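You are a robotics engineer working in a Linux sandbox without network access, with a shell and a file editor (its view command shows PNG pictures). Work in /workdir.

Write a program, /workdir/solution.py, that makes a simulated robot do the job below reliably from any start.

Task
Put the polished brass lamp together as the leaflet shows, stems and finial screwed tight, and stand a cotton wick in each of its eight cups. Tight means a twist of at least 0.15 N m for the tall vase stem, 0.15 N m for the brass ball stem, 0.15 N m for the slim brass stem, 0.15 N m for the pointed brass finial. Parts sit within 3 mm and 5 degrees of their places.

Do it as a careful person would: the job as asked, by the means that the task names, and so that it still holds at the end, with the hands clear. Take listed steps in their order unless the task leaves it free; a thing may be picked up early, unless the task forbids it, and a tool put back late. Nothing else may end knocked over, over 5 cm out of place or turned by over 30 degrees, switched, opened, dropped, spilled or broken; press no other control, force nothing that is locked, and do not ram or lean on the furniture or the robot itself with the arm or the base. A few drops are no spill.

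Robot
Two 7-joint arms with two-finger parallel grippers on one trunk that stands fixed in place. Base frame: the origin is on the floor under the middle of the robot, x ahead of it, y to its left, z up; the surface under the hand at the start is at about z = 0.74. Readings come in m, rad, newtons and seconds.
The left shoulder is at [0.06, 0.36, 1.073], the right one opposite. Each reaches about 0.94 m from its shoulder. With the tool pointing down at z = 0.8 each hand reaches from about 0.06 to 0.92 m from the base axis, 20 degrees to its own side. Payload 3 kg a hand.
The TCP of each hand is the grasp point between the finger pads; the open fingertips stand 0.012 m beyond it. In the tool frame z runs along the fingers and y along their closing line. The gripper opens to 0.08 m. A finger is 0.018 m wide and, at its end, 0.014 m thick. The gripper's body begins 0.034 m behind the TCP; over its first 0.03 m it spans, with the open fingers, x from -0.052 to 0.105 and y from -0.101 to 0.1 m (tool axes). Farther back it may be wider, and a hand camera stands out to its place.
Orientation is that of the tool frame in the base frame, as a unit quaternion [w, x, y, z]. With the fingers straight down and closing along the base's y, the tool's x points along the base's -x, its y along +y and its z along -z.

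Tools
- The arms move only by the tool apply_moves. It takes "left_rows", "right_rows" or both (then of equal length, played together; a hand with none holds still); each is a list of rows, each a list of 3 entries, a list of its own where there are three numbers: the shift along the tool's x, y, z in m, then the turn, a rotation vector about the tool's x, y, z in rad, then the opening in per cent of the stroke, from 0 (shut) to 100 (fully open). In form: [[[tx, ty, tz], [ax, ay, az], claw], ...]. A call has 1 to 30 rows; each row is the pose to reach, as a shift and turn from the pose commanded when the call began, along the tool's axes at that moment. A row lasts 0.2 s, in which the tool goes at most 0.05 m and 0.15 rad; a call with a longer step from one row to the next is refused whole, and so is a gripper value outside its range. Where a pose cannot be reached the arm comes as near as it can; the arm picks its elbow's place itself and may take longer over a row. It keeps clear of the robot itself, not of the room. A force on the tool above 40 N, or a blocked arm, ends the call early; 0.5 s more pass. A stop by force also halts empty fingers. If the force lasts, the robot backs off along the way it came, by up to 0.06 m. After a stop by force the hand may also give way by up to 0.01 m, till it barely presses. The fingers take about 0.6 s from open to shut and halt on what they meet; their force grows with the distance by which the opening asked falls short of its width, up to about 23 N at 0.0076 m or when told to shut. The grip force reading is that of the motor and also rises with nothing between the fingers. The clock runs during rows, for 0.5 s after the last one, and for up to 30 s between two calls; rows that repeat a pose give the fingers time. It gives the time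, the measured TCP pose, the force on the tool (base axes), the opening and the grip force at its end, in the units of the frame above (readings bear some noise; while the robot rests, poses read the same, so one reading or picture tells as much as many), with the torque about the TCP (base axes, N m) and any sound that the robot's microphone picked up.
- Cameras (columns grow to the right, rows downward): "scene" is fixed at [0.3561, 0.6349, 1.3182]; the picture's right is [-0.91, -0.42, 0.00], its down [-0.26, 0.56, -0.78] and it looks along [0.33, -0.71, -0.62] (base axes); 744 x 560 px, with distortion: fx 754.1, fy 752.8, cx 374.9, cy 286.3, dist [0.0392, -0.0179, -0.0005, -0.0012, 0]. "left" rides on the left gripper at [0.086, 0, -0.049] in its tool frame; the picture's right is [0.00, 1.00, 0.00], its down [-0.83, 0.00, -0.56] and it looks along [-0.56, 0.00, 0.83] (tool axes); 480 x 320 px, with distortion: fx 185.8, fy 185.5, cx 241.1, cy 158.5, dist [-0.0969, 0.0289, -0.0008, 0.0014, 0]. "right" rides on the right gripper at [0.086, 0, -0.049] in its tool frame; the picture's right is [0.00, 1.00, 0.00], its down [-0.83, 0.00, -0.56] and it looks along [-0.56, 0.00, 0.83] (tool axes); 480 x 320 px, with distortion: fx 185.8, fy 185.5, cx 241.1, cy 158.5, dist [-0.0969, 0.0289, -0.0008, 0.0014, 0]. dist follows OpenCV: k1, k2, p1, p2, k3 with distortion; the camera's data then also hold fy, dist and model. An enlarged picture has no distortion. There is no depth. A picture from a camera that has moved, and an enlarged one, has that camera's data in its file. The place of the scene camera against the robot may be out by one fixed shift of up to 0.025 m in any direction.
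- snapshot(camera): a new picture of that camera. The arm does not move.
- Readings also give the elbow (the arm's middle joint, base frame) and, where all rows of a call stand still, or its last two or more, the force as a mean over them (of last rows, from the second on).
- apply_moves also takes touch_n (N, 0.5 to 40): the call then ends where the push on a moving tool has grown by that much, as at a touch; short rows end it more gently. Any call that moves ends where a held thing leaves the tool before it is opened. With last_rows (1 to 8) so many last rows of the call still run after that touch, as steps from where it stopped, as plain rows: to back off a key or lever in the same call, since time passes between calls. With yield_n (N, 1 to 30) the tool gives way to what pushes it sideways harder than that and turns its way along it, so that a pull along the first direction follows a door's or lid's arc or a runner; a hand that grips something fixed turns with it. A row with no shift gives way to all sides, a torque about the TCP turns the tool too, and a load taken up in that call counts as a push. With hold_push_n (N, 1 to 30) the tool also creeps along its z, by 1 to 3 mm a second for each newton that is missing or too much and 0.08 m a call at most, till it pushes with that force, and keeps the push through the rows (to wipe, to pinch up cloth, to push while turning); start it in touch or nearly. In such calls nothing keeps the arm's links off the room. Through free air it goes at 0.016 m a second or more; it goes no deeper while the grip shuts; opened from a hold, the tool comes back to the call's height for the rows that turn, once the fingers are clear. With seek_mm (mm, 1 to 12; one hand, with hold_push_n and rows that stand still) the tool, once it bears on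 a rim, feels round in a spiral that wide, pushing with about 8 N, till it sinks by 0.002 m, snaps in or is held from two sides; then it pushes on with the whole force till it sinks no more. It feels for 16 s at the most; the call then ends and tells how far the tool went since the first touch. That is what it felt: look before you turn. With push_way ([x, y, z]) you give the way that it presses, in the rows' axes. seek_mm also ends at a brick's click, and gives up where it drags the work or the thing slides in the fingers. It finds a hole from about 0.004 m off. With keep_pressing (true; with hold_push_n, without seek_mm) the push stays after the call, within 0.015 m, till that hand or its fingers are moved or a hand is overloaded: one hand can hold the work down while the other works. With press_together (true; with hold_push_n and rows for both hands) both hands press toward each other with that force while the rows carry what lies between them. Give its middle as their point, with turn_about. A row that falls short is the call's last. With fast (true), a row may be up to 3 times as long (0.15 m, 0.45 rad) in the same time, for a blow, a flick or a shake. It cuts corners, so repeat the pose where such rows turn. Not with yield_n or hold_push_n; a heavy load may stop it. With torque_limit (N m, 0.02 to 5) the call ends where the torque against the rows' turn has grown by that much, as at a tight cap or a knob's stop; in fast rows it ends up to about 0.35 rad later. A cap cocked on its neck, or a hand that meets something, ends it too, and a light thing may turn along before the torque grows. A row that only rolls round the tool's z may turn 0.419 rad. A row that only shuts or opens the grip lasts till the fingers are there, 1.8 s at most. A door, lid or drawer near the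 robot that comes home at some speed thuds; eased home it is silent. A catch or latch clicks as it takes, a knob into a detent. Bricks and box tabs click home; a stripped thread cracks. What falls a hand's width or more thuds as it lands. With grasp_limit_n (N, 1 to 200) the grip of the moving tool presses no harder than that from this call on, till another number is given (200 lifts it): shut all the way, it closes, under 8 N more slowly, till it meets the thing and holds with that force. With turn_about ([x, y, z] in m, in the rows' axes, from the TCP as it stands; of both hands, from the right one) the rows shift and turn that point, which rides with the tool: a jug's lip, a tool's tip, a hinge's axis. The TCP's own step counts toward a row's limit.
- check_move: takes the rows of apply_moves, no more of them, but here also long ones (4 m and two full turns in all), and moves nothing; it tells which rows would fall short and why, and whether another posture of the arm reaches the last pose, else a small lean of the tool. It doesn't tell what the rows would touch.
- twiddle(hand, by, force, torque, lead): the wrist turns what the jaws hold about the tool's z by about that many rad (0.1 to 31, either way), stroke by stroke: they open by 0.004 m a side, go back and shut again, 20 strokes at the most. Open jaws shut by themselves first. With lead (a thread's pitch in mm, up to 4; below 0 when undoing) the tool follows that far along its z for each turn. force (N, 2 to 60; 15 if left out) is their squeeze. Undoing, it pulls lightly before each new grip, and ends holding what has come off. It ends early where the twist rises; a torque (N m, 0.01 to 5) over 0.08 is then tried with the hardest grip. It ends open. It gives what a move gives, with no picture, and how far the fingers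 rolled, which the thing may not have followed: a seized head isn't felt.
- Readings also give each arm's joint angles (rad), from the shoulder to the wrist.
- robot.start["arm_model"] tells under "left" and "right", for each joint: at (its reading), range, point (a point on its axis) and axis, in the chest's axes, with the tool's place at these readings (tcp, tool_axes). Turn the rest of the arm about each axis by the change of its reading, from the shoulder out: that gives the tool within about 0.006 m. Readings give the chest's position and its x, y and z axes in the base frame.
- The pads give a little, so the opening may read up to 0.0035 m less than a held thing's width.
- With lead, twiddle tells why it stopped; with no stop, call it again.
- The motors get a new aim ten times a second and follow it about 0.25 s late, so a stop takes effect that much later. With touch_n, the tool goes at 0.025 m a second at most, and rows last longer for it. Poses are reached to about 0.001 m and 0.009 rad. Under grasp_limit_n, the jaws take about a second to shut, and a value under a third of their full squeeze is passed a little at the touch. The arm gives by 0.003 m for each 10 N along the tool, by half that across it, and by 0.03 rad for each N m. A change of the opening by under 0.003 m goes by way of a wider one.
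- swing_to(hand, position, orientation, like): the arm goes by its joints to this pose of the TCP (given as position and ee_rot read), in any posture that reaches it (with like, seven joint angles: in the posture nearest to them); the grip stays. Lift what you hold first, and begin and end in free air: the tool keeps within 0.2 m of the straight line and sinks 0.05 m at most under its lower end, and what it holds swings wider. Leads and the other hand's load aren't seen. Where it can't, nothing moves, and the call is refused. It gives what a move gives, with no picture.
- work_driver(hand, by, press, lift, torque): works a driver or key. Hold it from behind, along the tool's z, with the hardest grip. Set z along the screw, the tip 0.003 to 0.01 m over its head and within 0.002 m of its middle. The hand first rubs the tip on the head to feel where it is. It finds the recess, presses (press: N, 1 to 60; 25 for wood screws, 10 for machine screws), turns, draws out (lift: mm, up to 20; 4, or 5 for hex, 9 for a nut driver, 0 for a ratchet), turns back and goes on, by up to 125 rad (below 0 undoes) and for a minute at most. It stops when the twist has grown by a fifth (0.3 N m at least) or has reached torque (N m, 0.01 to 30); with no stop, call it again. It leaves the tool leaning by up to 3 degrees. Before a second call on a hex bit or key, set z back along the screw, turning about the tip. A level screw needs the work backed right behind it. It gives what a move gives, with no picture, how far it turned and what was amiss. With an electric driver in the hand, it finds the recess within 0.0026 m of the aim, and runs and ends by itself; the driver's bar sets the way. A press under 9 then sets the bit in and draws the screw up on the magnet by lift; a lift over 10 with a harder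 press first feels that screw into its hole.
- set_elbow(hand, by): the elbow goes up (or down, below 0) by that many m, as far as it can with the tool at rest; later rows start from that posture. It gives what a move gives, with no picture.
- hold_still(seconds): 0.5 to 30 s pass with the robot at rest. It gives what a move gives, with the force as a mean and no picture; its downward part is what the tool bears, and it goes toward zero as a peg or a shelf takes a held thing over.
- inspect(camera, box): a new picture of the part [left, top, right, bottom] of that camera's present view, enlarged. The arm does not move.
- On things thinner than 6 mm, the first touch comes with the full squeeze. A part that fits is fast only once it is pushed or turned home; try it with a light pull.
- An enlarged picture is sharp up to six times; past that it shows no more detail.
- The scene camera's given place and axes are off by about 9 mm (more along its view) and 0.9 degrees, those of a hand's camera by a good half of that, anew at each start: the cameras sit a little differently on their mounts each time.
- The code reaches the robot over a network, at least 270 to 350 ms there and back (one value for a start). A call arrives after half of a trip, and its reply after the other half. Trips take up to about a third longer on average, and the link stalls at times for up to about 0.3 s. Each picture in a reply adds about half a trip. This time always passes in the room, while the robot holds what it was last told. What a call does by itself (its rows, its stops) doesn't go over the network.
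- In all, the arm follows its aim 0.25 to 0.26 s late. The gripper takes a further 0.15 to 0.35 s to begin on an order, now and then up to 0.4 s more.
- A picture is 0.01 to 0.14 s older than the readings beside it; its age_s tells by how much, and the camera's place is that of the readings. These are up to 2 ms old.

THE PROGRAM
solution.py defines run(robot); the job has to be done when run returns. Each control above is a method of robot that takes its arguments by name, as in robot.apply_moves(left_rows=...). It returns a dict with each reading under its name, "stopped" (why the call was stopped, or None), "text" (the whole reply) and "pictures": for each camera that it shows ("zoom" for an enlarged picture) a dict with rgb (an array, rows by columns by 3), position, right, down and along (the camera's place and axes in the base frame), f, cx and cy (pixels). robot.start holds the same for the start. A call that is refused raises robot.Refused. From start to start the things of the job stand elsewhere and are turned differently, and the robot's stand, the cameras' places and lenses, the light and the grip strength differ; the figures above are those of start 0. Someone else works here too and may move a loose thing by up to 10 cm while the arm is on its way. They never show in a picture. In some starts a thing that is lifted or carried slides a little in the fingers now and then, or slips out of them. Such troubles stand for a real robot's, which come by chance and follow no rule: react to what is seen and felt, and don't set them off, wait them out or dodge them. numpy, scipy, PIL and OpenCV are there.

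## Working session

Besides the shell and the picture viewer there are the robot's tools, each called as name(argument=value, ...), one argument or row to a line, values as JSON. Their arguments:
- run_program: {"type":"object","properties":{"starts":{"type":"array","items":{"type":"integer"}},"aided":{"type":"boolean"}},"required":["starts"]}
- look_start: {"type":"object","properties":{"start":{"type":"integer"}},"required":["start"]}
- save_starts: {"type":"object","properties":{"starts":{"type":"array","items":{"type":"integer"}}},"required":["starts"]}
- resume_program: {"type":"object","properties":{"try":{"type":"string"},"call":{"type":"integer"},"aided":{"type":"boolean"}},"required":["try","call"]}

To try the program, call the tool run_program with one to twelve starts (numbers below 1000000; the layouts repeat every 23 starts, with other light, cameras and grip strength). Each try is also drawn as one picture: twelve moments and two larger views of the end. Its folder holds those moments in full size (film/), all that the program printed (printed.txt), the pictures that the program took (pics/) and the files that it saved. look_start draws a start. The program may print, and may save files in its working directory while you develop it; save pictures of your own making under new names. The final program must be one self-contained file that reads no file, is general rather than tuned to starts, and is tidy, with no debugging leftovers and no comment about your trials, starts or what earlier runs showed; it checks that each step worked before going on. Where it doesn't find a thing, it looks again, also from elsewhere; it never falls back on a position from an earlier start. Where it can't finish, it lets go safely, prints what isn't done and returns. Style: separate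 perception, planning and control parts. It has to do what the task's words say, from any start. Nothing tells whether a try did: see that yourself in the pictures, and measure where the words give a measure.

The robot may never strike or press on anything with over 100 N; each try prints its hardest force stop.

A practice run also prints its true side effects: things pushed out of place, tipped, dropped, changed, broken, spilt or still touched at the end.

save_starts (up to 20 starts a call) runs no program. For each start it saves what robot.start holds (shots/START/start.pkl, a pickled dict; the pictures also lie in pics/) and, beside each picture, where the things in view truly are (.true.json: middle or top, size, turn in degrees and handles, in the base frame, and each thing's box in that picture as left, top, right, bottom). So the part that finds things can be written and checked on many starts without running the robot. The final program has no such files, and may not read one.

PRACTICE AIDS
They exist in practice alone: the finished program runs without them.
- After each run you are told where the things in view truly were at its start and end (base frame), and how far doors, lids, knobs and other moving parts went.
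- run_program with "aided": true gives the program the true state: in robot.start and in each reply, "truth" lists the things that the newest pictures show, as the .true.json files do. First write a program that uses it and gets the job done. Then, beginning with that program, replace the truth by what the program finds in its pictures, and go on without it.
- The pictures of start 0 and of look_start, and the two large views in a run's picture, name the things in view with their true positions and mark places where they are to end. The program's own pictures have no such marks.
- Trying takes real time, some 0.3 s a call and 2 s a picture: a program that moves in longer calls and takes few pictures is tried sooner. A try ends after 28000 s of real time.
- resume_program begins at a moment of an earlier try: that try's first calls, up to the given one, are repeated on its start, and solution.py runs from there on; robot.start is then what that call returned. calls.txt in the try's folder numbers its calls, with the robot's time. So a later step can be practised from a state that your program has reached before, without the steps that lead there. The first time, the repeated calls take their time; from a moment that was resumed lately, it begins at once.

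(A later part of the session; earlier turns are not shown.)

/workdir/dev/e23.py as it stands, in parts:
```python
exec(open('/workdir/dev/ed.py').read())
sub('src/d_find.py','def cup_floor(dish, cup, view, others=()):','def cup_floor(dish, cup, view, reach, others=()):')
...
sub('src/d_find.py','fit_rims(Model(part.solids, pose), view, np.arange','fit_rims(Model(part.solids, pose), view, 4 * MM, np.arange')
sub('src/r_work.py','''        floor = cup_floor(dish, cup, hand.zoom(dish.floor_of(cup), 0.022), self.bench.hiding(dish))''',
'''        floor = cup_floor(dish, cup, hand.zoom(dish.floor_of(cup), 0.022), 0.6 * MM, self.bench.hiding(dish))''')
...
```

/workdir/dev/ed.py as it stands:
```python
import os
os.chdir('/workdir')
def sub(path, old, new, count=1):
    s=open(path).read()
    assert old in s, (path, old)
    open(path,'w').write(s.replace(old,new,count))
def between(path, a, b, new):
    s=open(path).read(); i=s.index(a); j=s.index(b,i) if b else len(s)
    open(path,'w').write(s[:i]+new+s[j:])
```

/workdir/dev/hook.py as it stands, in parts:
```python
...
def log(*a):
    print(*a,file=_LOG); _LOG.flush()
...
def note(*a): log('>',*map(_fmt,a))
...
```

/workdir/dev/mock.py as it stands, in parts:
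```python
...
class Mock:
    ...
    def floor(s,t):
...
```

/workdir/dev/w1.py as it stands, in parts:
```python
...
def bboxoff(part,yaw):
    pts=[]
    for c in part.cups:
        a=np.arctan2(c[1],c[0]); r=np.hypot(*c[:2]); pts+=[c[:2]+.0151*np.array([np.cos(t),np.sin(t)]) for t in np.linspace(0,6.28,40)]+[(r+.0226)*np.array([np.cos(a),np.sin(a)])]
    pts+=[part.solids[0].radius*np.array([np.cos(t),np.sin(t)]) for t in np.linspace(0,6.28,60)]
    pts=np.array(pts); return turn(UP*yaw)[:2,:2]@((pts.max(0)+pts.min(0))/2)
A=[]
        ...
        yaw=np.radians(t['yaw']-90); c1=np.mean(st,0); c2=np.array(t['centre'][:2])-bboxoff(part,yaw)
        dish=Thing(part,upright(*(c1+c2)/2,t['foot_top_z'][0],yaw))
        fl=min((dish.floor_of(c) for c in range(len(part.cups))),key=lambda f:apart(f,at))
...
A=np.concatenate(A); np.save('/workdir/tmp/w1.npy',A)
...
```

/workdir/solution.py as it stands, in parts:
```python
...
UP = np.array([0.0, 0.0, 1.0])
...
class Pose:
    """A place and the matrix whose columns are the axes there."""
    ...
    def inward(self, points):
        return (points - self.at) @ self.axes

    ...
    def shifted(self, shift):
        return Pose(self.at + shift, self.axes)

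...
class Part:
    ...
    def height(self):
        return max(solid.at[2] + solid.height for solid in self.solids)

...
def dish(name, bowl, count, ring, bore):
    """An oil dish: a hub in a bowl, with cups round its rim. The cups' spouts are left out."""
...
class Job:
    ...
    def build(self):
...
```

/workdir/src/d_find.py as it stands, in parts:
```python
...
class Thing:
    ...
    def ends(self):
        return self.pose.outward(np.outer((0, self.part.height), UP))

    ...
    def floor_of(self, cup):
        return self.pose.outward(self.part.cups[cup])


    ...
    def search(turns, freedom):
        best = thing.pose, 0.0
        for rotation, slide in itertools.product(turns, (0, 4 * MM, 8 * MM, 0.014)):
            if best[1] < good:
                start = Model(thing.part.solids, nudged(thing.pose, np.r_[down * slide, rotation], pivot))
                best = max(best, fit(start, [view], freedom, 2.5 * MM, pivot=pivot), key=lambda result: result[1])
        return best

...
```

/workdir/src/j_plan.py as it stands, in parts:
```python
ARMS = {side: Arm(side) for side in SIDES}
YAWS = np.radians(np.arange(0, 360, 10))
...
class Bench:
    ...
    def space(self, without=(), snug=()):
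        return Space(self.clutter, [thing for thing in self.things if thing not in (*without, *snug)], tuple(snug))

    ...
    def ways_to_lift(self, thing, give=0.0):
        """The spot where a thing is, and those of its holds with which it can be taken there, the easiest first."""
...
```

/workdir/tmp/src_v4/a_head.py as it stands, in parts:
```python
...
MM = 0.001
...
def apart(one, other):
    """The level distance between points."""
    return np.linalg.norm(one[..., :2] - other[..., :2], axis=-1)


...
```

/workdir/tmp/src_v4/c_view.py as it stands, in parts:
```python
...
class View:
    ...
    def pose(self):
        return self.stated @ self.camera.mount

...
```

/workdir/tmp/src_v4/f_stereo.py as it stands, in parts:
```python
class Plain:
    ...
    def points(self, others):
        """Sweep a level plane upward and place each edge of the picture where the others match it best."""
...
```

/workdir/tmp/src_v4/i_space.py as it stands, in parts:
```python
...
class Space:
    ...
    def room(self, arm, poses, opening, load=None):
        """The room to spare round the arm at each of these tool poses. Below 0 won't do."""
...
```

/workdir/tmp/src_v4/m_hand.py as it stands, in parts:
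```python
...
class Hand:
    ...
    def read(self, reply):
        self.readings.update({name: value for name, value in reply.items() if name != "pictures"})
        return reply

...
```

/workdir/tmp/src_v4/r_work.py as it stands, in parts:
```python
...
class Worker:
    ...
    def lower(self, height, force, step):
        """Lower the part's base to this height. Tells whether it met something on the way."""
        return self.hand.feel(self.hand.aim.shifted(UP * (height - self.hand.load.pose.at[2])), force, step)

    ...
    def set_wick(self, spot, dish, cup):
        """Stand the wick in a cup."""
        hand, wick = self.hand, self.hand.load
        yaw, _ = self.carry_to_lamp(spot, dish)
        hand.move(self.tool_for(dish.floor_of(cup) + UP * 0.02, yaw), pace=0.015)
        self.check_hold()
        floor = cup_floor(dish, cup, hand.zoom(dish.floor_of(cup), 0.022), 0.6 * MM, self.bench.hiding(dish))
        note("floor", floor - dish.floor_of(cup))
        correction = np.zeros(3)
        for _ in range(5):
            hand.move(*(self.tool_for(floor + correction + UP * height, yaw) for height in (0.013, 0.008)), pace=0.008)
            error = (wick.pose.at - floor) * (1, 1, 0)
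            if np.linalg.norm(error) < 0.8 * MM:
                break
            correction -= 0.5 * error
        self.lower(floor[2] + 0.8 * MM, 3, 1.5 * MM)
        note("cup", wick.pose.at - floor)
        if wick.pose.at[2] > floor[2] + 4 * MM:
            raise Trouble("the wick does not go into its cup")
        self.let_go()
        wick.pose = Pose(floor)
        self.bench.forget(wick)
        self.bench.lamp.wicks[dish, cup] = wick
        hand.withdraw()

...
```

```bash
cd /workdir && python - <<'EOF'
s=open('dev/w1.py').read()
s=s.replace("for t in np.linspace(0,6.28,40)]+[(r+.0226)*np.array([np.cos(a),np.sin(a)])]","for t in np.linspace(0,6.28,40)]")
s=s.replace("*(c1+c2)/2","*(.3*c1+.7*c2)")
s+='''
np.set_printoptions(precision=2)
print(A[np.argsort(-np.hypot(A[:,3],A[:,4]))][:15])
print(np.corrcoef(np.hypot(A[:,3],A[:,4]),A[:,7])[0,1], np.corrcoef(A[:,3],A[:,5])[0,1],np.corrcoef(A[:,4],A[:,6])[0,1])
'''
open('dev/w1.py','w').write(s)
EOF
python dev/w1.py
```

```text
019_start25 R x -0.0 y -0.0 | max 1.2 dishoff 1.0
019_start27 L x -0.4 y 0.1 | R x 0.5 y 0.2 | max 1.7 dishoff 1.2
019_start28 L x -0.3 y 0.8 | R x -0.5 y 0.2 | max 2.4 dishoff 1.3
019_start29 L x -0.3 y -0.1 | R x -0.5 y -0.5 | max 1.6 dishoff 0.7
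019_start31 L x -1.2 y 0.7 | R x -1.1 y -0.2 | max 2.0 dishoff 0.5
019_start32 L x -0.3 y -1.1 | R x -0.2 y -0.4 | max 2.0 dishoff 0.4
020_start36 L x -1.1 y 0.9 | R x -0.6 y 0.1 | max 2.0 dishoff 1.0
020_start37 R x -0.0 y 0.3 | max 0.8 dishoff 1.1
020_start39 R x -0.5 y 0.8 | max 2.2 dishoff 0.6
020_start40 L x -0.3 y 0.4 | R x -0.5 y -0.0 | max 2.7 dishoff 0.7
020_start42 L x -0.2 y 0.2 | R x -0.2 y 0.7 | max 2.6 dishoff 0.8
[ 0.21  0.62  0.02 -0.38  0.14  0.01 -0.01  0.78  0.85] [0.41 0.49 0.15 0.76 0.82 0.48 0.43 0.43 0.38]
[[ 1.   -0.01 -0.02 -0.02 -0.15]
 [-0.01  1.   -0.2   0.66 -0.2 ]
 [-0.02 -0.2   1.   -0.07  0.43]
 [-0.02  0.66 -0.07  1.   -0.15]
 [-0.15 -0.2   0.43 -0.15  1.  ]]
[ 0.15  0.    0.09 -0.26 -0.04  0.05 -0.06  0.83  0.81]
[ 0.25  1.   -0.03 -0.45  0.26 -0.02  0.03  0.75  0.87]
[1.8 1.9 2.  2.  2.  2.  2.2 2.4 2.6 2.7]
[[ 0.    0.    0.2  -0.15 -2.74 -0.13 -0.54  1.35  1.09]
 [ 0.    0.    0.2  -2.49  0.66 -0.82 -0.    1.55  1.12]
 [ 0.    0.    0.    0.58  2.28  0.92  0.06  2.15  0.59]
 [ 0.    1.   -0.01 -1.19  1.89 -0.91  0.92  1.68  0.53]
 [ 1.    1.   -0.   -1.6   1.24 -1.   -0.06  1.38  0.4 ]
 [ 1.    1.   -0.    0.45 -1.96  0.95  0.03  1.55  0.41]
 [ 0.    1.    0.   -1.41  1.42 -0.02  0.33  0.92  0.54]
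 [ 0.    1.   -0.2  -1.95 -0.42 -0.66  0.41  0.58  1.02]
 [ 1.    1.    0.   -1.68  0.8  -0.25  0.4   0.77  1.02]
 [ 0.    1.   -0.2  -1.81  0.08 -0.63 -0.15  0.95  0.4 ]
 [ 0.    1.   -0.   -1.45  0.97 -0.59  0.83  1.54  1.02]
 [ 1.    1.    0.   -0.7   1.57  0.02  0.01  1.47  1.91]
 [ 1.    1.    0.   -1.56 -0.7  -0.83 -0.01  0.96  0.41]
 [ 0.    1.   -0.    1.43 -0.83  1.04 -0.69  1.11  1.15]
 [ 0.    1.   -0.4  -1.52  0.65 -0.87  0.51  1.17  1.91]]
0.6350667373935909 0.6623347337040483 0.4281644644151633
```

```bash
cd /workdir && cat > dev/w2.py <<'EOF'
import re,glob,numpy as np
np.set_printoptions(precision=2,suppress=True,linewidth=160)
A=[]
for d in sorted(glob.glob('/workdir/runs/019_*')+glob.glob('/workdir/runs/020_*')):
    L=open(d+'/log.txt').read().split('\n')
    for i,l in enumerate(L):
        if not l.startswith('> cup'): continue
        j=i-1; P=[]
        while not L[j].startswith('> floor'):
            P.append(np.array(eval(re.search(r'\[.*?\]',L[j]).group(0)))*1e3); j-=1
        P=P[::-1]; cup=np.array(re.search(r'\[(.*?)\]',l).group(1).split(),float)
        nx=np.array(eval(re.search(r'\[.*?\]',L[i+1]).group(0)))*1e3
        E=[p-P[-1]+cup for p in P]
        A.append((len(P)-1,*E[-2],*cup,*(nx-P[-1])))
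        if d.endswith('40') or d.endswith('42'): print([e.round(1).tolist() for e in E],(nx-P[-1]).round(1))
A=np.array(A); print(A.mean(0),A.std(0)); print(np.corrcoef(A[:,[1,2,4,5,7,8]].T))
EOF
python dev/w2.py
```

```text
[[-0.1, -0.2, 8.2], [-0.2, -0.2, 0.7]] [0.  0.  0.1]
[[-0.3, -0.1, 8.8], [-0.3, -0.1, 0.6]] [-0.1  0.   0. ]
[[-0.2, -0.4, 8.1], [-0.1, -0.5, 0.6]] [0.  0.  0.1]
[[0.0, 0.3, 7.9], [-0.1, 0.3, 1.1]] [0.  0.  0.2]
[[-0.6, 0.4, 7.6], [-0.8, 0.1, 1.1]] [0.1 0.  0. ]
[[-0.0, 0.6, 8.3], [-0.2, 0.4, 1.2]] [ 0.  -0.1  0. ]
[[0.2, 0.3, 8.8], [0.2, 0.5, -0.1]] [0.  0.  0.1]
[[0.1, 0.2, 7.9], [0.2, 0.1, 0.5]] [ 0.1 -0.1 -0.1]
[[-0.9, -0.3, 7.5], [0.1, 0.3, 7.3], [0.3, 0.3, 1.0]] [0. 0. 0.]
[[-0.3, -0.7, 8.7], [0.7, 0.0, -0.3]] [-0.1  0.1 -1.1]
[[0.8, 0.2, 8.7], [-1.3, 0.1, 8.0], [-0.1, -0.5, 8.7], [-0.3, 0.1, 0.4]] [ 0.1 -0.1  0. ]
[[-1.0, -0.2, 7.5], [-0.4, 0.3, 9.3], [0.0, 0.1, 0.8]] [0.1 0.1 0.2]
[[0.4, 0.6, 7.4], [-0.5, -0.6, 0.4]] [0.  0.  0.2]
[[-0.5, -0.1, 10.2], [-0.1, -1.0, -0.3]] [ 0.1 -0.2 -1.1]
[[-0.5, 0.0, 8.1], [-0.8, 0.1, 0.4]] [0.  0.1 0. ]
[[1.1, 1.4, 8.1], [-1.0, -1.7, 7.4], [-0.2, 0.8, 6.9], [-0.1, 1.0, 1.0]] [ 0.1 -0.1 -0.6]
[ 1.31 -0.01  0.05  8.16  0.    0.03  0.71  0.    0.   -0.02] [0.61 0.36 0.36 0.55 0.41 0.49 0.5  0.17 0.15 0.29]
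[[ 1.    0.2   0.52 -0.11 -0.1   0.15]
 [ 0.2   1.   -0.08  0.33 -0.02  0.02]
 [ 0.52 -0.08  1.    0.11 -0.25  0.1 ]
 [-0.11  0.33  0.11  1.    0.12 -0.06]
 [-0.1  -0.02 -0.25  0.12  1.   -0.01]
 [ 0.15  0.02  0.1  -0.06 -0.01  1.  ]]
```

```bash
cd /workdir && cat > dev/e1.py <<'EOF'
exec(open('/workdir/dev/ed.py').read())
sub('src/r_work.py','''            error = (wick.pose.at - floor) * (1, 1, 0)
            if np.linalg.norm(error) < 0.8 * MM:
                break
            correction -= 0.5 * error
        self.lower(floor[2] + 0.8 * MM, 3, 1.5 * MM)
        note("cup", wick.pose.at - floor)
''','''            self.lower(floor[2] + 0.8 * MM, 3, 1.5 * MM)
            note("cup", wick.pose.at - floor)
            if apart(wick.pose.at, floor) < 0.7 * MM:
                break
            correction -= 0.5 * (wick.pose.at - floor) * (1, 1, 0)
''')
EOF
python dev/e1.py; for f in runs/01[5-9]_*/log.txt runs/020_*/log.txt; do grep -B1 "TROUBLE Lost.*slipped" $f | grep -v "^--" | paste - - | awk -v f=$f '{print substr(f,6,12),$0}' | sed -e 's/F \[.*> TROUBLE Lost//' | cut -c1-130; done; grep -h TROUBLE runs/019*/log.txt runs/020*/log.txt | sort | uniq -c | sort -rn
```

```text
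016_start12/ #547 1442s apply l n21 [0.6488, 0.0012, 1.071]  the slim stem has slipped out of the fingers
016_start14/ #382 1032s apply l n10 [0.7805, 0.1609, 0.883]  the five-cup dish has slipped out of the fingers
016_start14/ #728 1864s apply r n22 [0.5518, -0.1132, 0.9913]  the finial has slipped out of the fingers
016_start18/ #357 1022s apply l n22 [0.6537, 0.2466, 0.9481]  the five-cup dish has slipped out of the fingers
016_start7/l #900 2272s apply l n10 [0.4622, 0.1284, 0.8713]  the finial has slipped out of the fingers
016_start7/l #1359 3236s apply l n10 [0.6593, 0.2097, 0.8775]  the finial has slipped out of the fingers
018_start1/l #237 546s apply l n7 [0.6278, 0.1615, 0.7732]  the bell collar has slipped out of the fingers
018_start1/l #302 782s apply l n10 [0.4824, -0.1327, 0.8645]  the flat ring has slipped out of the fingers
018_start1/l #674 1991s apply r n27 [0.5767, -0.0168, 1.0809]  the cotton wick has slipped out of the fingers
018_start12/ #505 1426s apply l n10 [0.4835, 0.2793, 0.8756]  the three-cup dish has slipped out of the fingers
018_start12/ #539 1510s apply l n10 [0.5176, 0.1642, 0.8824]  the finial has slipped out of the fingers
018_start18/ #241 556s apply l n10 [0.4725, 0.3931, 0.8645]  the bell collar has slipped out of the fingers
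018_start7/l #504 1292s apply l n10 [0.789, 0.3431, 0.9158]  the slim stem has slipped out of the fingers
019_start25/ #251 652s apply r n10 [0.5108, -0.2243, 0.8638]  the flat ring has slipped out of the fingers
019_start25/ #316 900s apply l n19 [0.4152, -0.0556, 0.9885]  the five-cup dish has slipped out of the fingers
019_start25/ #538 1485s apply l n27 [0.4469, 0.2655, 1.0608]  the three-cup dish has slipped out of the fingers
019_start27/ #548 1548s apply l n7 [0.4487, 0.4387, 0.7816]  the three-cup dish has slipped out of the fingers
019_start27/ #562 1586s apply l n10 [0.4473, 0.4399, 0.8764]  the three-cup dish has slipped out of the fingers
020_start33/ #242 548s apply l n10 [0.4356, -0.0341, 0.865]  the bell collar has slipped out of the fingers
020_start33/ #288 662s apply r n10 [0.5523, -0.2806, 0.9083]  the tall vase stem has slipped out of the fingers
020_start36/ #183 397s apply r n10 [0.7353, -0.2172, 0.8803]  the finial has slipped out of the fingers
020_start36/ #263 673s apply r n10 [0.542, -0.2191, 0.8572]  the flat ring has slipped out of the fingers
020_start36/ #595 1777s apply r n26 [0.5241, -0.2184, 1.0046]  the cotton wick has slipped out of the fingers
020_start39/ #151 329s apply r n5 [0.7063, 0.0672, 0.9462]  the five-cup dish has slipped out of the fingers
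020_start39/ #400 1110s apply r n20 [0.6436, -0.1088, 0.9619]  the cotton wick has slipped out of the fingers
      3 > TROUBLE NoWay the slim stem can't be set down as it is held
      3 > TROUBLE Lost the three-cup dish has slipped out of the fingers
      2 > TROUBLE Missed the cotton wick could not be got at
      2 > TROUBLE Lost the lamp foot is not where it was
      2 > TROUBLE Lost the flat ring has slipped out of the fingers
      2 > TROUBLE Lost the five-cup dish has slipped out of the fingers
      2 > TROUBLE Lost the cotton wick has slipped out of the fingers
      1 > TROUBLE Trouble the slim stem sticks on the stud
      1 > TROUBLE Lost the tall vase stem has slipped out of the fingers
      1 > TROUBLE Lost the finial has slipped out of the fingers
      1 > TROUBLE Lost the cotton wick is not where it was
      1 > TROUBLE Lost the bell collar has slipped out of the fingers
```

```bash
cd /workdir && cat > dev/build.sh <<'EOF'
#!/bin/bash
# build.sh [extra dev files]: dev build with the recorder; build.sh final: the clean file
cd /workdir
if [ "$1" = final ]; then cat src/*.py | grep -vE '^\s*note\(' > solution.py; else cat src/*.py "$@" dev/hook.py > solution.py; fi
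python -m py_compile solution.py && wc -l solution.py
EOF
dev/build.sh final; grep -n "note(" solution.py; awk 'length>120{print FILENAME":"FNR": "length}' solution.py; python -m pyflakes solution.py 2>&1 | head; python -m pycodestyle --max-line-length=120 solution.py 2>&1 | head; cat src/e_calib.py src/h_arm.py
```

```text
2819 solution.py
solution.py:607: 122
solution.py:935: 121
solution.py:1001: 122
solution.py:1162: 123
solution.py:1373: 122
solution.py:1582: 121
solution.py:1682: 121
solution.py:1812: 121
solution.py:1819: 121
solution.py:2238: 122
solution.py:2276: 125
solution.py:2296: 121
solution.py:2500: 121
python3.13: No module named pyflakes
python3.13: No module named pycodestyle


def calibrate(sightings):
    """Adjust the cameras' mounts and the things' poses till all pictures agree.

    Sightings are pairs of a view and a brass thing in it that stands on the table.
    """
    traces = []
    for view, thing in sightings:
        pose, support = locate(thing, view, 0.02)
        pose, support = fit(Model(thing.part.solids, pose), [view], STANDING, 2 * MM)
        if support > 0.3:
            if thing.part.cups:
                slip = wrap(pose.yaw - thing.pose.yaw, 2 * np.pi / len(thing.part.cups))
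                pose = upright(*pose.at, thing.pose.yaw + slip)
            traces.append((Trace(view, Model(thing.part.solids, pose), MM), thing))
    if not traces:
        raise Trouble("no brass part could be made out")
    cameras = list(dict.fromkeys(trace.view.camera for trace, _ in traces))
    things = list(dict.fromkeys(thing for _, thing in traces))
    priors = np.r_[np.tile([0.006] * 3 + [0.012] * 3, len(cameras)), np.tile([0.02, 0.02, 0.2], len(things))]

    for width in np.array([10, 4, 1.5, 0.8, 0.5, 0.4, 0.3]) * MM:
        if width < MM:
            traces = [(Trace(trace.view, thing.model, 2.5 * width), thing) for trace, thing in traces]
        mounts, poses = [camera.mount for camera in cameras], [thing.pose for thing in things]

        def misses(values, mounts=mounts, poses=poses, traces=traces):
            for camera, mount, step in zip(cameras, mounts, values[:6 * len(cameras)].reshape(-1, 6)):
                camera.mount = mount @ Pose(step[:3], turn(step[3:]))
            for thing, pose, (x, y, yaw) in zip(things, poses, values[6 * len(cameras):].reshape(-1, 3)):
                thing.pose = nudged(pose, np.array([x, y, 0, 0, 0, yaw * bool(thing.part.cups)]))
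            return np.concatenate([trace.misses(thing.pose) for trace, thing in traces])

        weights = np.concatenate([trace.clear * np.where(trace.limb, 1, 0.5) * 40 / max(len(trace.points), 40)
                                  for trace, _ in traces])
        widths = np.concatenate([np.full(len(trace.points), max(width, 0.8 / trace.scale)) for trace, _ in traces])
        misses(solve(misses, weights, widths, priors))
    for camera in cameras:
        camera.margin = 2.5 * MM


# --------------------------------------------------------------------------
# Planning
# --------------------------------------------------------------------------

FULL_OPENING = 0.08
MAX_ROWS = 30
FINGERS_DOWN = np.diag([-1.0, 1.0, -1.0])
EYE = np.array([0.086, 0.0, -0.049])


def hand_axes(yaw, pitch=0.0, roll=0.0):
    """Tool axes. At no yaw the camera is on the robot's side. A pitch above 0 lowers the camera, a roll one finger."""
    return turn(UP * yaw) @ turn([roll, 0, 0]) @ turn([0, -pitch, 0]) @ FINGERS_DOWN


def stacked(poses):
    return np.array([pose.at for pose in poses]), np.array([pose.axes for pose in poses])


def ball_box(corner, opposite, radius, slack):
    """Fill a box (mm) with balls. Each row is a centre, a radius and the room that the ball wants round it."""
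    spans = []
    for low, high in zip(np.minimum(corner, opposite), np.maximum(corner, opposite)):
        inner = max(high - low - 2 * radius, 0)
        spans.append((low + high) / 2 + np.linspace(-inner / 2, inner / 2, int(np.ceil(inner / radius / 1.2)) + 1))
    return np.array([(*centre, radius, slack) for centre in itertools.product(*spans)]) * MM


@cache
def finger_balls(opening):
    half = opening / 2 / MM
    boxes = [ball_box((-9, side * half, -10), (9, side * (half + 14), 12), 6, 2) for side in (-1, 1)]
    boxes += [ball_box((-11, side * (half + 2), -38), (11, side * (half + 26), -10), 10, 2) for side in (-1, 1)]
    return np.concatenate(boxes)


def load_balls(part, held):
    """Balls round a part that the hand holds at this pose."""
    radius = min(part.radius, 0.02)
    ring = [(part.radius - radius) * np.array([np.cos(angle), np.sin(angle), 0])
            for angle in np.linspace(0, 2 * np.pi, 1 + int(np.ceil((part.radius - radius) / 0.004)))]
    centres = np.array([point + UP * height for point in ring for height in np.arange(0.008, part.height, 0.02)])
    return np.c_[held.outward(centres), np.full((len(centres), 2), (radius, 0.0))]


GRIPPER_BALLS = np.concatenate([
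    ball_box((-22, -101, -56), (22, 101, -34.5), 11, 4),
    ball_box((-31, -103, -122), (31, 103, -45), 31, 4),
    ball_box((-53, -19, -88), (-28, 19, -45), 10, 4),
    ball_box((95, 0, -67), (95, 0, -67), 25, 4),
    ball_box((68, 0, -79), (68, 0, -79), 9, 4),
    ball_box((52, 0, -87), (52, 0, -87), 9, 4),
    ball_box((-42, -98, -168), (42, -40, -112), 28, 5),
    ball_box((0, 0, -310), (0, 0, -100), 48, 6)])


class Arm:
    """The geometry of one arm: what it reaches, and where its links then lie."""

    UPPER, FORE = 0.3266, 0.3928
    FOREARM = np.array([(share, aside, 0.057, 0.01) for share in (0.0, 0.15, 0.3, 0.45) for aside in (-0.065, 0, 0.065)]
                       + [(share, 0, 0.075, 0.01) for share in (0.6, 0.8, 1.0)])

    def __init__(self, side):
        self.side = side
        self.sign = 1 if side == "left" else -1
        self.shoulder = np.array([0.06, 0.36 * self.sign, 1.073])
        self.rest = Pose(np.array([0.38, 0.44 * self.sign, 1.1]), hand_axes(0))

    def joints(self, at, axes):
        """For these tool poses, with the elbow up: where the wrist and the elbow are, and the axis of the wrist's bend."""
        along = axes[:, :, 2]
        flange = at - 0.207 * along
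        forearm = unit(flange - self.shoulder)
        lateral = unit(np.cross(UP, forearm))
        for _ in range(3):
            hinge = np.cross(forearm, along)
            hinge = unit(hinge * np.sign((hinge * lateral).sum(1, keepdims=True)) + 0.05 * lateral)
            wrist = flange + 0.088 * unit(np.cross(hinge, along))
            span = np.linalg.norm(wrist - self.shoulder, axis=1, keepdims=True)
            way = (wrist - self.shoulder) / span
            out = np.clip((self.UPPER ** 2 - self.FORE ** 2 + span ** 2) / (2 * span), -self.UPPER, self.UPPER)
            elbow = self.shoulder + out * way + np.sqrt(self.UPPER ** 2 - out ** 2) * unit(UP - way * way[:, 2:])
            forearm = unit(wrist - elbow)
        return wrist, elbow, hinge

    def posture(self, poses):
        """How far the arm is stretched at these tool poses, and how far its wrist is bent and rolled."""
        at, axes = stacked(poses)
        wrist, elbow, hinge = self.joints(at, axes)
        forearm, along = unit(wrist - elbow), axes[:, :, 2]
        bend = np.arctan2((np.cross(forearm, along) * hinge).sum(1), (forearm * along).sum(1))
        roll = np.arctan2((axes[:, :, 0] * hinge).sum(1), (axes[:, :, 1] * hinge).sum(1))
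        return np.linalg.norm(wrist - self.shoulder, axis=1), bend, wrap(0.785 * self.sign - roll)

    def ease(self, poses):
        """How far within its limits the arm is at these tool poses, as a length. Below 0 is out of reach."""
        span, bend, roll = self.posture(poses)
        return np.min([0.6 * (0.713 - span), span - 0.225, 0.1 * (2.7 - abs(roll)), 0.03 * (bend + 0.2),
                       [pose.at[1] * self.sign + 0.18 for pose in poses]], axis=0)

    def flips(self, poses):
        """Tell whether the wrist would have to spin round on its way through these poses."""
        return abs(np.diff(self.posture(poses)[2])).max() > 0.45

    def link_balls(self, at, axes):
        """Centres of balls along the forearm, for these tool poses."""
        wrist, elbow, hinge = self.joints(at, axes)
        return wrist[:, None] + self.FOREARM[:, :1] * (elbow - wrist)[:, None] + self.FOREARM[:, 1:2] * hinge[:, None]

    def bearing(self, point):
        return np.arctan2(*(point - self.shoulder)[1::-1])

    def yaw_and_lean(self, pose):
        """Split a tool pose's turn into a yaw within the wrist's range and a lean."""
        level = Pose(pose.at, pose.axes @ FINGERS_DOWN)
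        rough = self.bearing(pose.at) - 0.785 * self.sign + self.posture([pose])[2][0]
        yaw = rough + wrap(level.yaw - rough)
        return yaw, Rotation.from_matrix(turn(-UP * yaw) @ level.axes).as_rotvec()

    def turning(self, start, goal):
        """The yaw and the lean of one tool pose, and how they change on the way to another."""
        (yaw, lean), (last_yaw, last_lean) = self.yaw_and_lean(start), self.yaw_and_lean(goal)
        swing = last_yaw - yaw
        return yaw, lean, wrap(swing) if abs(wrap(swing)) < 0.8 else swing, last_lean - lean

    def between(self, start, goal, shares):
        """Poses at these shares of the way from one tool pose to another."""
        yaw, lean, swing, tip = self.turning(start, goal)
        shares = np.reshape(shares, (-1, 1))
        axes = turn(UP * (yaw + shares * swing)) @ turn(lean + shares * tip) @ FINGERS_DOWN
        return [Pose(*pair) for pair in zip(start.at + shares * (goal.at - start.at), axes)]

    def steps(self, start, goal, pace):
        """How many rows a move takes."""
        _, lean, swing, tip = self.turning(start, goal)
        most_lean = np.linalg.norm([lean, lean + tip], axis=1).max()
        angle = np.hypot(swing, np.linalg.norm(tip) + 0.4 * abs(swing) * most_lean)
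        return int(np.ceil(max(np.linalg.norm(goal.at - start.at) / pace, angle / 0.135, 1)))

    def legs(self, start, goal, pace):
        """Rows for a straight move that eases in and out, as lists short enough for one call each."""
        count = self.steps(start, goal, pace)
        if count > MAX_ROWS - 6:
            middle = self.between(start, goal, 0.5)[0]
            return self.legs(start, middle, pace) + self.legs(middle, goal, pace)
        speeds = np.r_[0.5, np.ones(count - 1), 0.45, 0.15]
        return [self.between(start, goal, np.cumsum(speeds) / speeds.sum())]
```

```bash
cd /workdir && awk 'length>120{print FILENAME":"FNR": "$0}' src/*.py
```

```text
src/d_find.py:91:     """Slide a model's silhouette over the picture's brass. Gives how well it fits (up to 1) and the level shift there."""
src/f_stereo.py:23:         """How alike the two pictures are at the chosen pixels, if these lie at this height. Also where that is known."""
src/f_stereo.py:89:         return (points[..., 2] * eye[2] < 0) & (abs(crossing[..., 0]) < self.width / 2) & (crossing[..., 1] < self.length)
src/h_arm.py:73:         """For these tool poses, with the elbow up: where the wrist and the elbow are, and the axis of the wrist's bend."""
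src/i_space.py:134:         nodes = [start, goal, arm.rest] + [end.shifted(UP * lift) for end in (start, goal) for lift in (0.06, 0.14, 0.26)]
src/j_plan.py:179:             spare[left] = np.minimum(spare[left], spot.space.room(arm, [poses[i].shifted(UP * lift) for i in left], gap))
src/j_plan.py:279:                  if any(np.linalg.norm(dish.floor_of(cup) - thing.pose.at) < 0.02 for cup in range(len(dish.part.cups)))]
src/j_plan.py:409:             if gone and replace(self, loose=[other for other in self.loose if other not in gone]).ways_to_lift(thing)[1]:
src/j_plan.py:416:         for arm, offset in itertools.product(ARMS.values(), ((-0.03, 0.13), (0.06, 0.16), (-0.14, 0.13), (-0.17, 0.06))):
src/p_scout.py:152:         """Look at a thing from up to two sides. Tells whether it is about where it was thought to be, and notes where."""
src/p_scout.py:192:         """Find a thing that is not where it was. What is thought to be on the lamp stays so unless it turns up elsewhere."""
src/r_work.py:8:     """A belief about where a stud's tip truly is. A bore's mouth is a cone, so the nearer a miss, the deeper it ends."""
src/r_work.py:219:         """Set the hand squarely round the lamp's top part and turn it. Tells whether the twist rose as high as asked."""
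```

```bash
cd /workdir && cat > dev/e1.py <<'EOF'
exec(open('/workdir/dev/ed.py').read())
sub('src/d_find.py',"Gives how well it fits (up to 1) and the level shift there.","Gives the best fit (up to 1) and the level shift there.")
sub('src/f_stereo.py',"How alike the two pictures are at the chosen pixels, if these lie at this height. Also where that is known.","How alike two pictures are at the chosen pixels, if these lie at this height, and where that is known.")
sub('src/f_stereo.py','''        return (points[..., 2] * eye[2] < 0) & (abs(crossing[..., 0]) < self.width / 2) & (crossing[..., 1] < self.length)
''','''        within = (abs(crossing[..., 0]) < self.width / 2) & (crossing[..., 1] < self.length)
        return within & (points[..., 2] * eye[2] < 0)
''')
sub('src/h_arm.py',"For these tool poses, with the elbow up: where the wrist and the elbow are, and the axis of the wrist's bend.","The wrist, the elbow and the axis of the wrist's bend at these tool poses, with the elbow up.")
sub('src/i_space.py','''        nodes = [start, goal, arm.rest] + [end.shifted(UP * lift) for end in (start, goal) for lift in (0.06, 0.14, 0.26)]
''','''        nodes = [start, goal, arm.rest]
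        nodes += [end.shifted(UP * lift) for end in (start, goal) for lift in (0.06, 0.14, 0.26)]
''')
sub('src/j_plan.py','''            spare[left] = np.minimum(spare[left], spot.space.room(arm, [poses[i].shifted(UP * lift) for i in left], gap))
''','''            room = spot.space.room(arm, [poses[i].shifted(UP * lift) for i in left], gap)
            spare[left] = np.minimum(spare[left], room)
''')
sub('src/j_plan.py','''                 if any(np.linalg.norm(dish.floor_of(cup) - thing.pose.at) < 0.02 for cup in range(len(dish.part.cups)))]
''','''                 if any(np.linalg.norm(floor - dish.pose.inward(thing.pose.at)) < 0.02 for floor in dish.part.cups)]
''')
sub('src/j_plan.py','''            if gone and replace(self, loose=[other for other in self.loose if other not in gone]).ways_to_lift(thing)[1]:
''','''            cleared = replace(self, loose=[other for other in self.loose if other not in gone])
            if gone and cleared.ways_to_lift(thing)[1]:
''')
sub('src/j_plan.py','''        for arm, offset in itertools.product(ARMS.values(), ((-0.03, 0.13), (0.06, 0.16), (-0.14, 0.13), (-0.17, 0.06))):
            poses = [Pose(thing.middle - axes @ (offset[0], 0, offset[1]), axes) for axes in map(hand_axes, YAWS[::3])]
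''','''        offsets = ((-0.03, 0, 0.13), (0.06, 0, 0.16), (-0.14, 0, 0.13), (-0.17, 0, 0.06))
        for arm, offset in itertools.product(ARMS.values(), offsets):
            poses = [Pose(thing.middle - axes @ offset, axes) for axes in map(hand_axes, YAWS[::3])]
''')
sub('src/p_scout.py',"Look at a thing from up to two sides. Tells whether it is about where it was thought to be, and notes where.","Look at a thing from up to two sides and correct its pose. Tells whether it is about where it was.")
sub('src/p_scout.py',"Find a thing that is not where it was. What is thought to be on the lamp stays so unless it turns up elsewhere.","Find a thing that is not where it was. What was on the lamp counts as on it unless it turns up elsewhere.")
sub('src/r_work.py',"A belief about where a stud's tip truly is. A bore's mouth is a cone, so the nearer a miss, the deeper it ends.","A belief about where a stud's tip is. A bore's mouth is a cone, so the nearer a miss, the deeper it ends.")
sub('src/r_work.py',"Set the hand squarely round the lamp's top part and turn it. Tells whether the twist rose as high as asked.","Set the hand squarely round the lamp's top part and turn it. Tells whether the twist rose as asked.")
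sub('src/c_view.py','''        return features, pixels''','''        return features, pixels''') if 0 else None
EOF
python dev/e1.py; awk 'length>120{print FILENAME":"FNR": "$0}' src/*.py; head -3 src/f_stereo.py | cat -A | head -3; tail -2 src/e_calib.py; sed -i '1i\\' src/f_stereo.py; head -3 src/d_find.py | cat -A; sed -i '1i\\' src/d_find.py; dev/build.sh final; python - <<'EOF'
import re
L=open('/workdir/solution.py').read().split('\n')
for i,l in enumerate(L):
    if re.match(r'(def |class |@|# ---)',l) and not re.match(r'(@|#)',L[i-1]) and not (L[i-1]=='' and L[i-2]=='' and L[i-3]!=''): print(i+1,l)
EOF
cat dev/m1.py | head -20; (timeout 500 python dev/m1.py 6 move | tail -5)
```

```text
$
class Plain:$
    """A whole picture made grey and free of distortion, for matching with others."""$
    for camera in cameras:
        camera.margin = 2.5 * MM
$
@dataclass$
class Fingers:$
2826 solution.py
91 class Solid:
271 class Camera:
519 @dataclass
1859 # --------------------------------------------------------------------------
1863 class Stopped(Trouble):
2096 class Scout:
2571 class Job:
exec(open('/workdir/dev/lib.py').read())
b=pickle.load(open(f'/workdir/tmp/b{sys.argv[1]}.pkl','rb')); mode=sys.argv[2] if len(sys.argv)>2 else ''
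os.makedirs(f'/workdir/tmp/mock{mode}',exist_ok=True); os.chdir(f'/workdir/tmp/mock{mode}')
exec(open('/workdir/dev/hook.py').read()); exec(open('/workdir/dev/mock.py').read())
M=Mock([Thing(t.part,t.pose) for t in b.loose+b.lamp.parts]); ROBOT=_Rec(M); Job.step=_step
done=set()
def dropper(s,k):
    if s.hold[k] and s.hold[k][0].pose.at[2]>.84:
        t=s.hold[k][0]
        if t.part in (VASE,BALL,SLIM,FINIAL,WICK,RING) and t.part not in done:
            done.add(t.part); s.hold[k]=None; s.w[k]=0
            spot=on_table(t.pose.at)+s.rng.normal(0,.012,3)*(1,1,0)
            t.pose=t.part.lying(spot,s.rng.uniform(0,6.28),1.62) if t.part.balance else Pose(spot); log('MOCK: drop',t.part.name,t.pose.at)
            return 'the held thing left the tool'
def mover(s,k):
    for t in s.things:
        if not s.hold[k] and t.part in (FOOT,COLLAR,DISH5,WICK) and t.part not in done and t.pose.at[2]<.745 and np.linalg.norm(t.pose.at+UP*t.part.grip_height-s.pose(k).at)<.06:
            for _ in range(200):
                a=s.rng.uniform(0,6.28); p=t.pose.at+.09*np.array([np.cos(a),np.sin(a),0])
                if all(o is t or apart(o.pose.at,p)>o.part.radius+t.part.radius+.01 for o in s.things) and b.clutter.bare_within(p)>t.part.radius:
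done 1664.7000000001087 575 []
```

```bash
cd /workdir && python - <<'EOF'
import glob,re
fs=sorted(glob.glob('src/*.py'))
for k,f in enumerate(fs):
    s=open(f).read().strip('\n')+'\n'
    s=re.sub(r'(# -{20,})\n\n(class |def |@)',r'\1\n\n\n\2',s)
    open(f,'w').write(('\n\n' if k else '')+s)
EOF
dev/build.sh final; python - <<'EOF'
import re
L=open('/workdir/solution.py').read().split('\n')
for i,l in enumerate(L):
    if re.match(r'(def |class |@|# ---)',l) and not re.match(r'(@|#)',L[i-1]) and not (L[i-1]=='' and L[i-2]=='' and L[i-3]!=''): print(i+1,l)
EOF
dev/build.sh
```

```text
2829 solution.py
2925 solution.py
```

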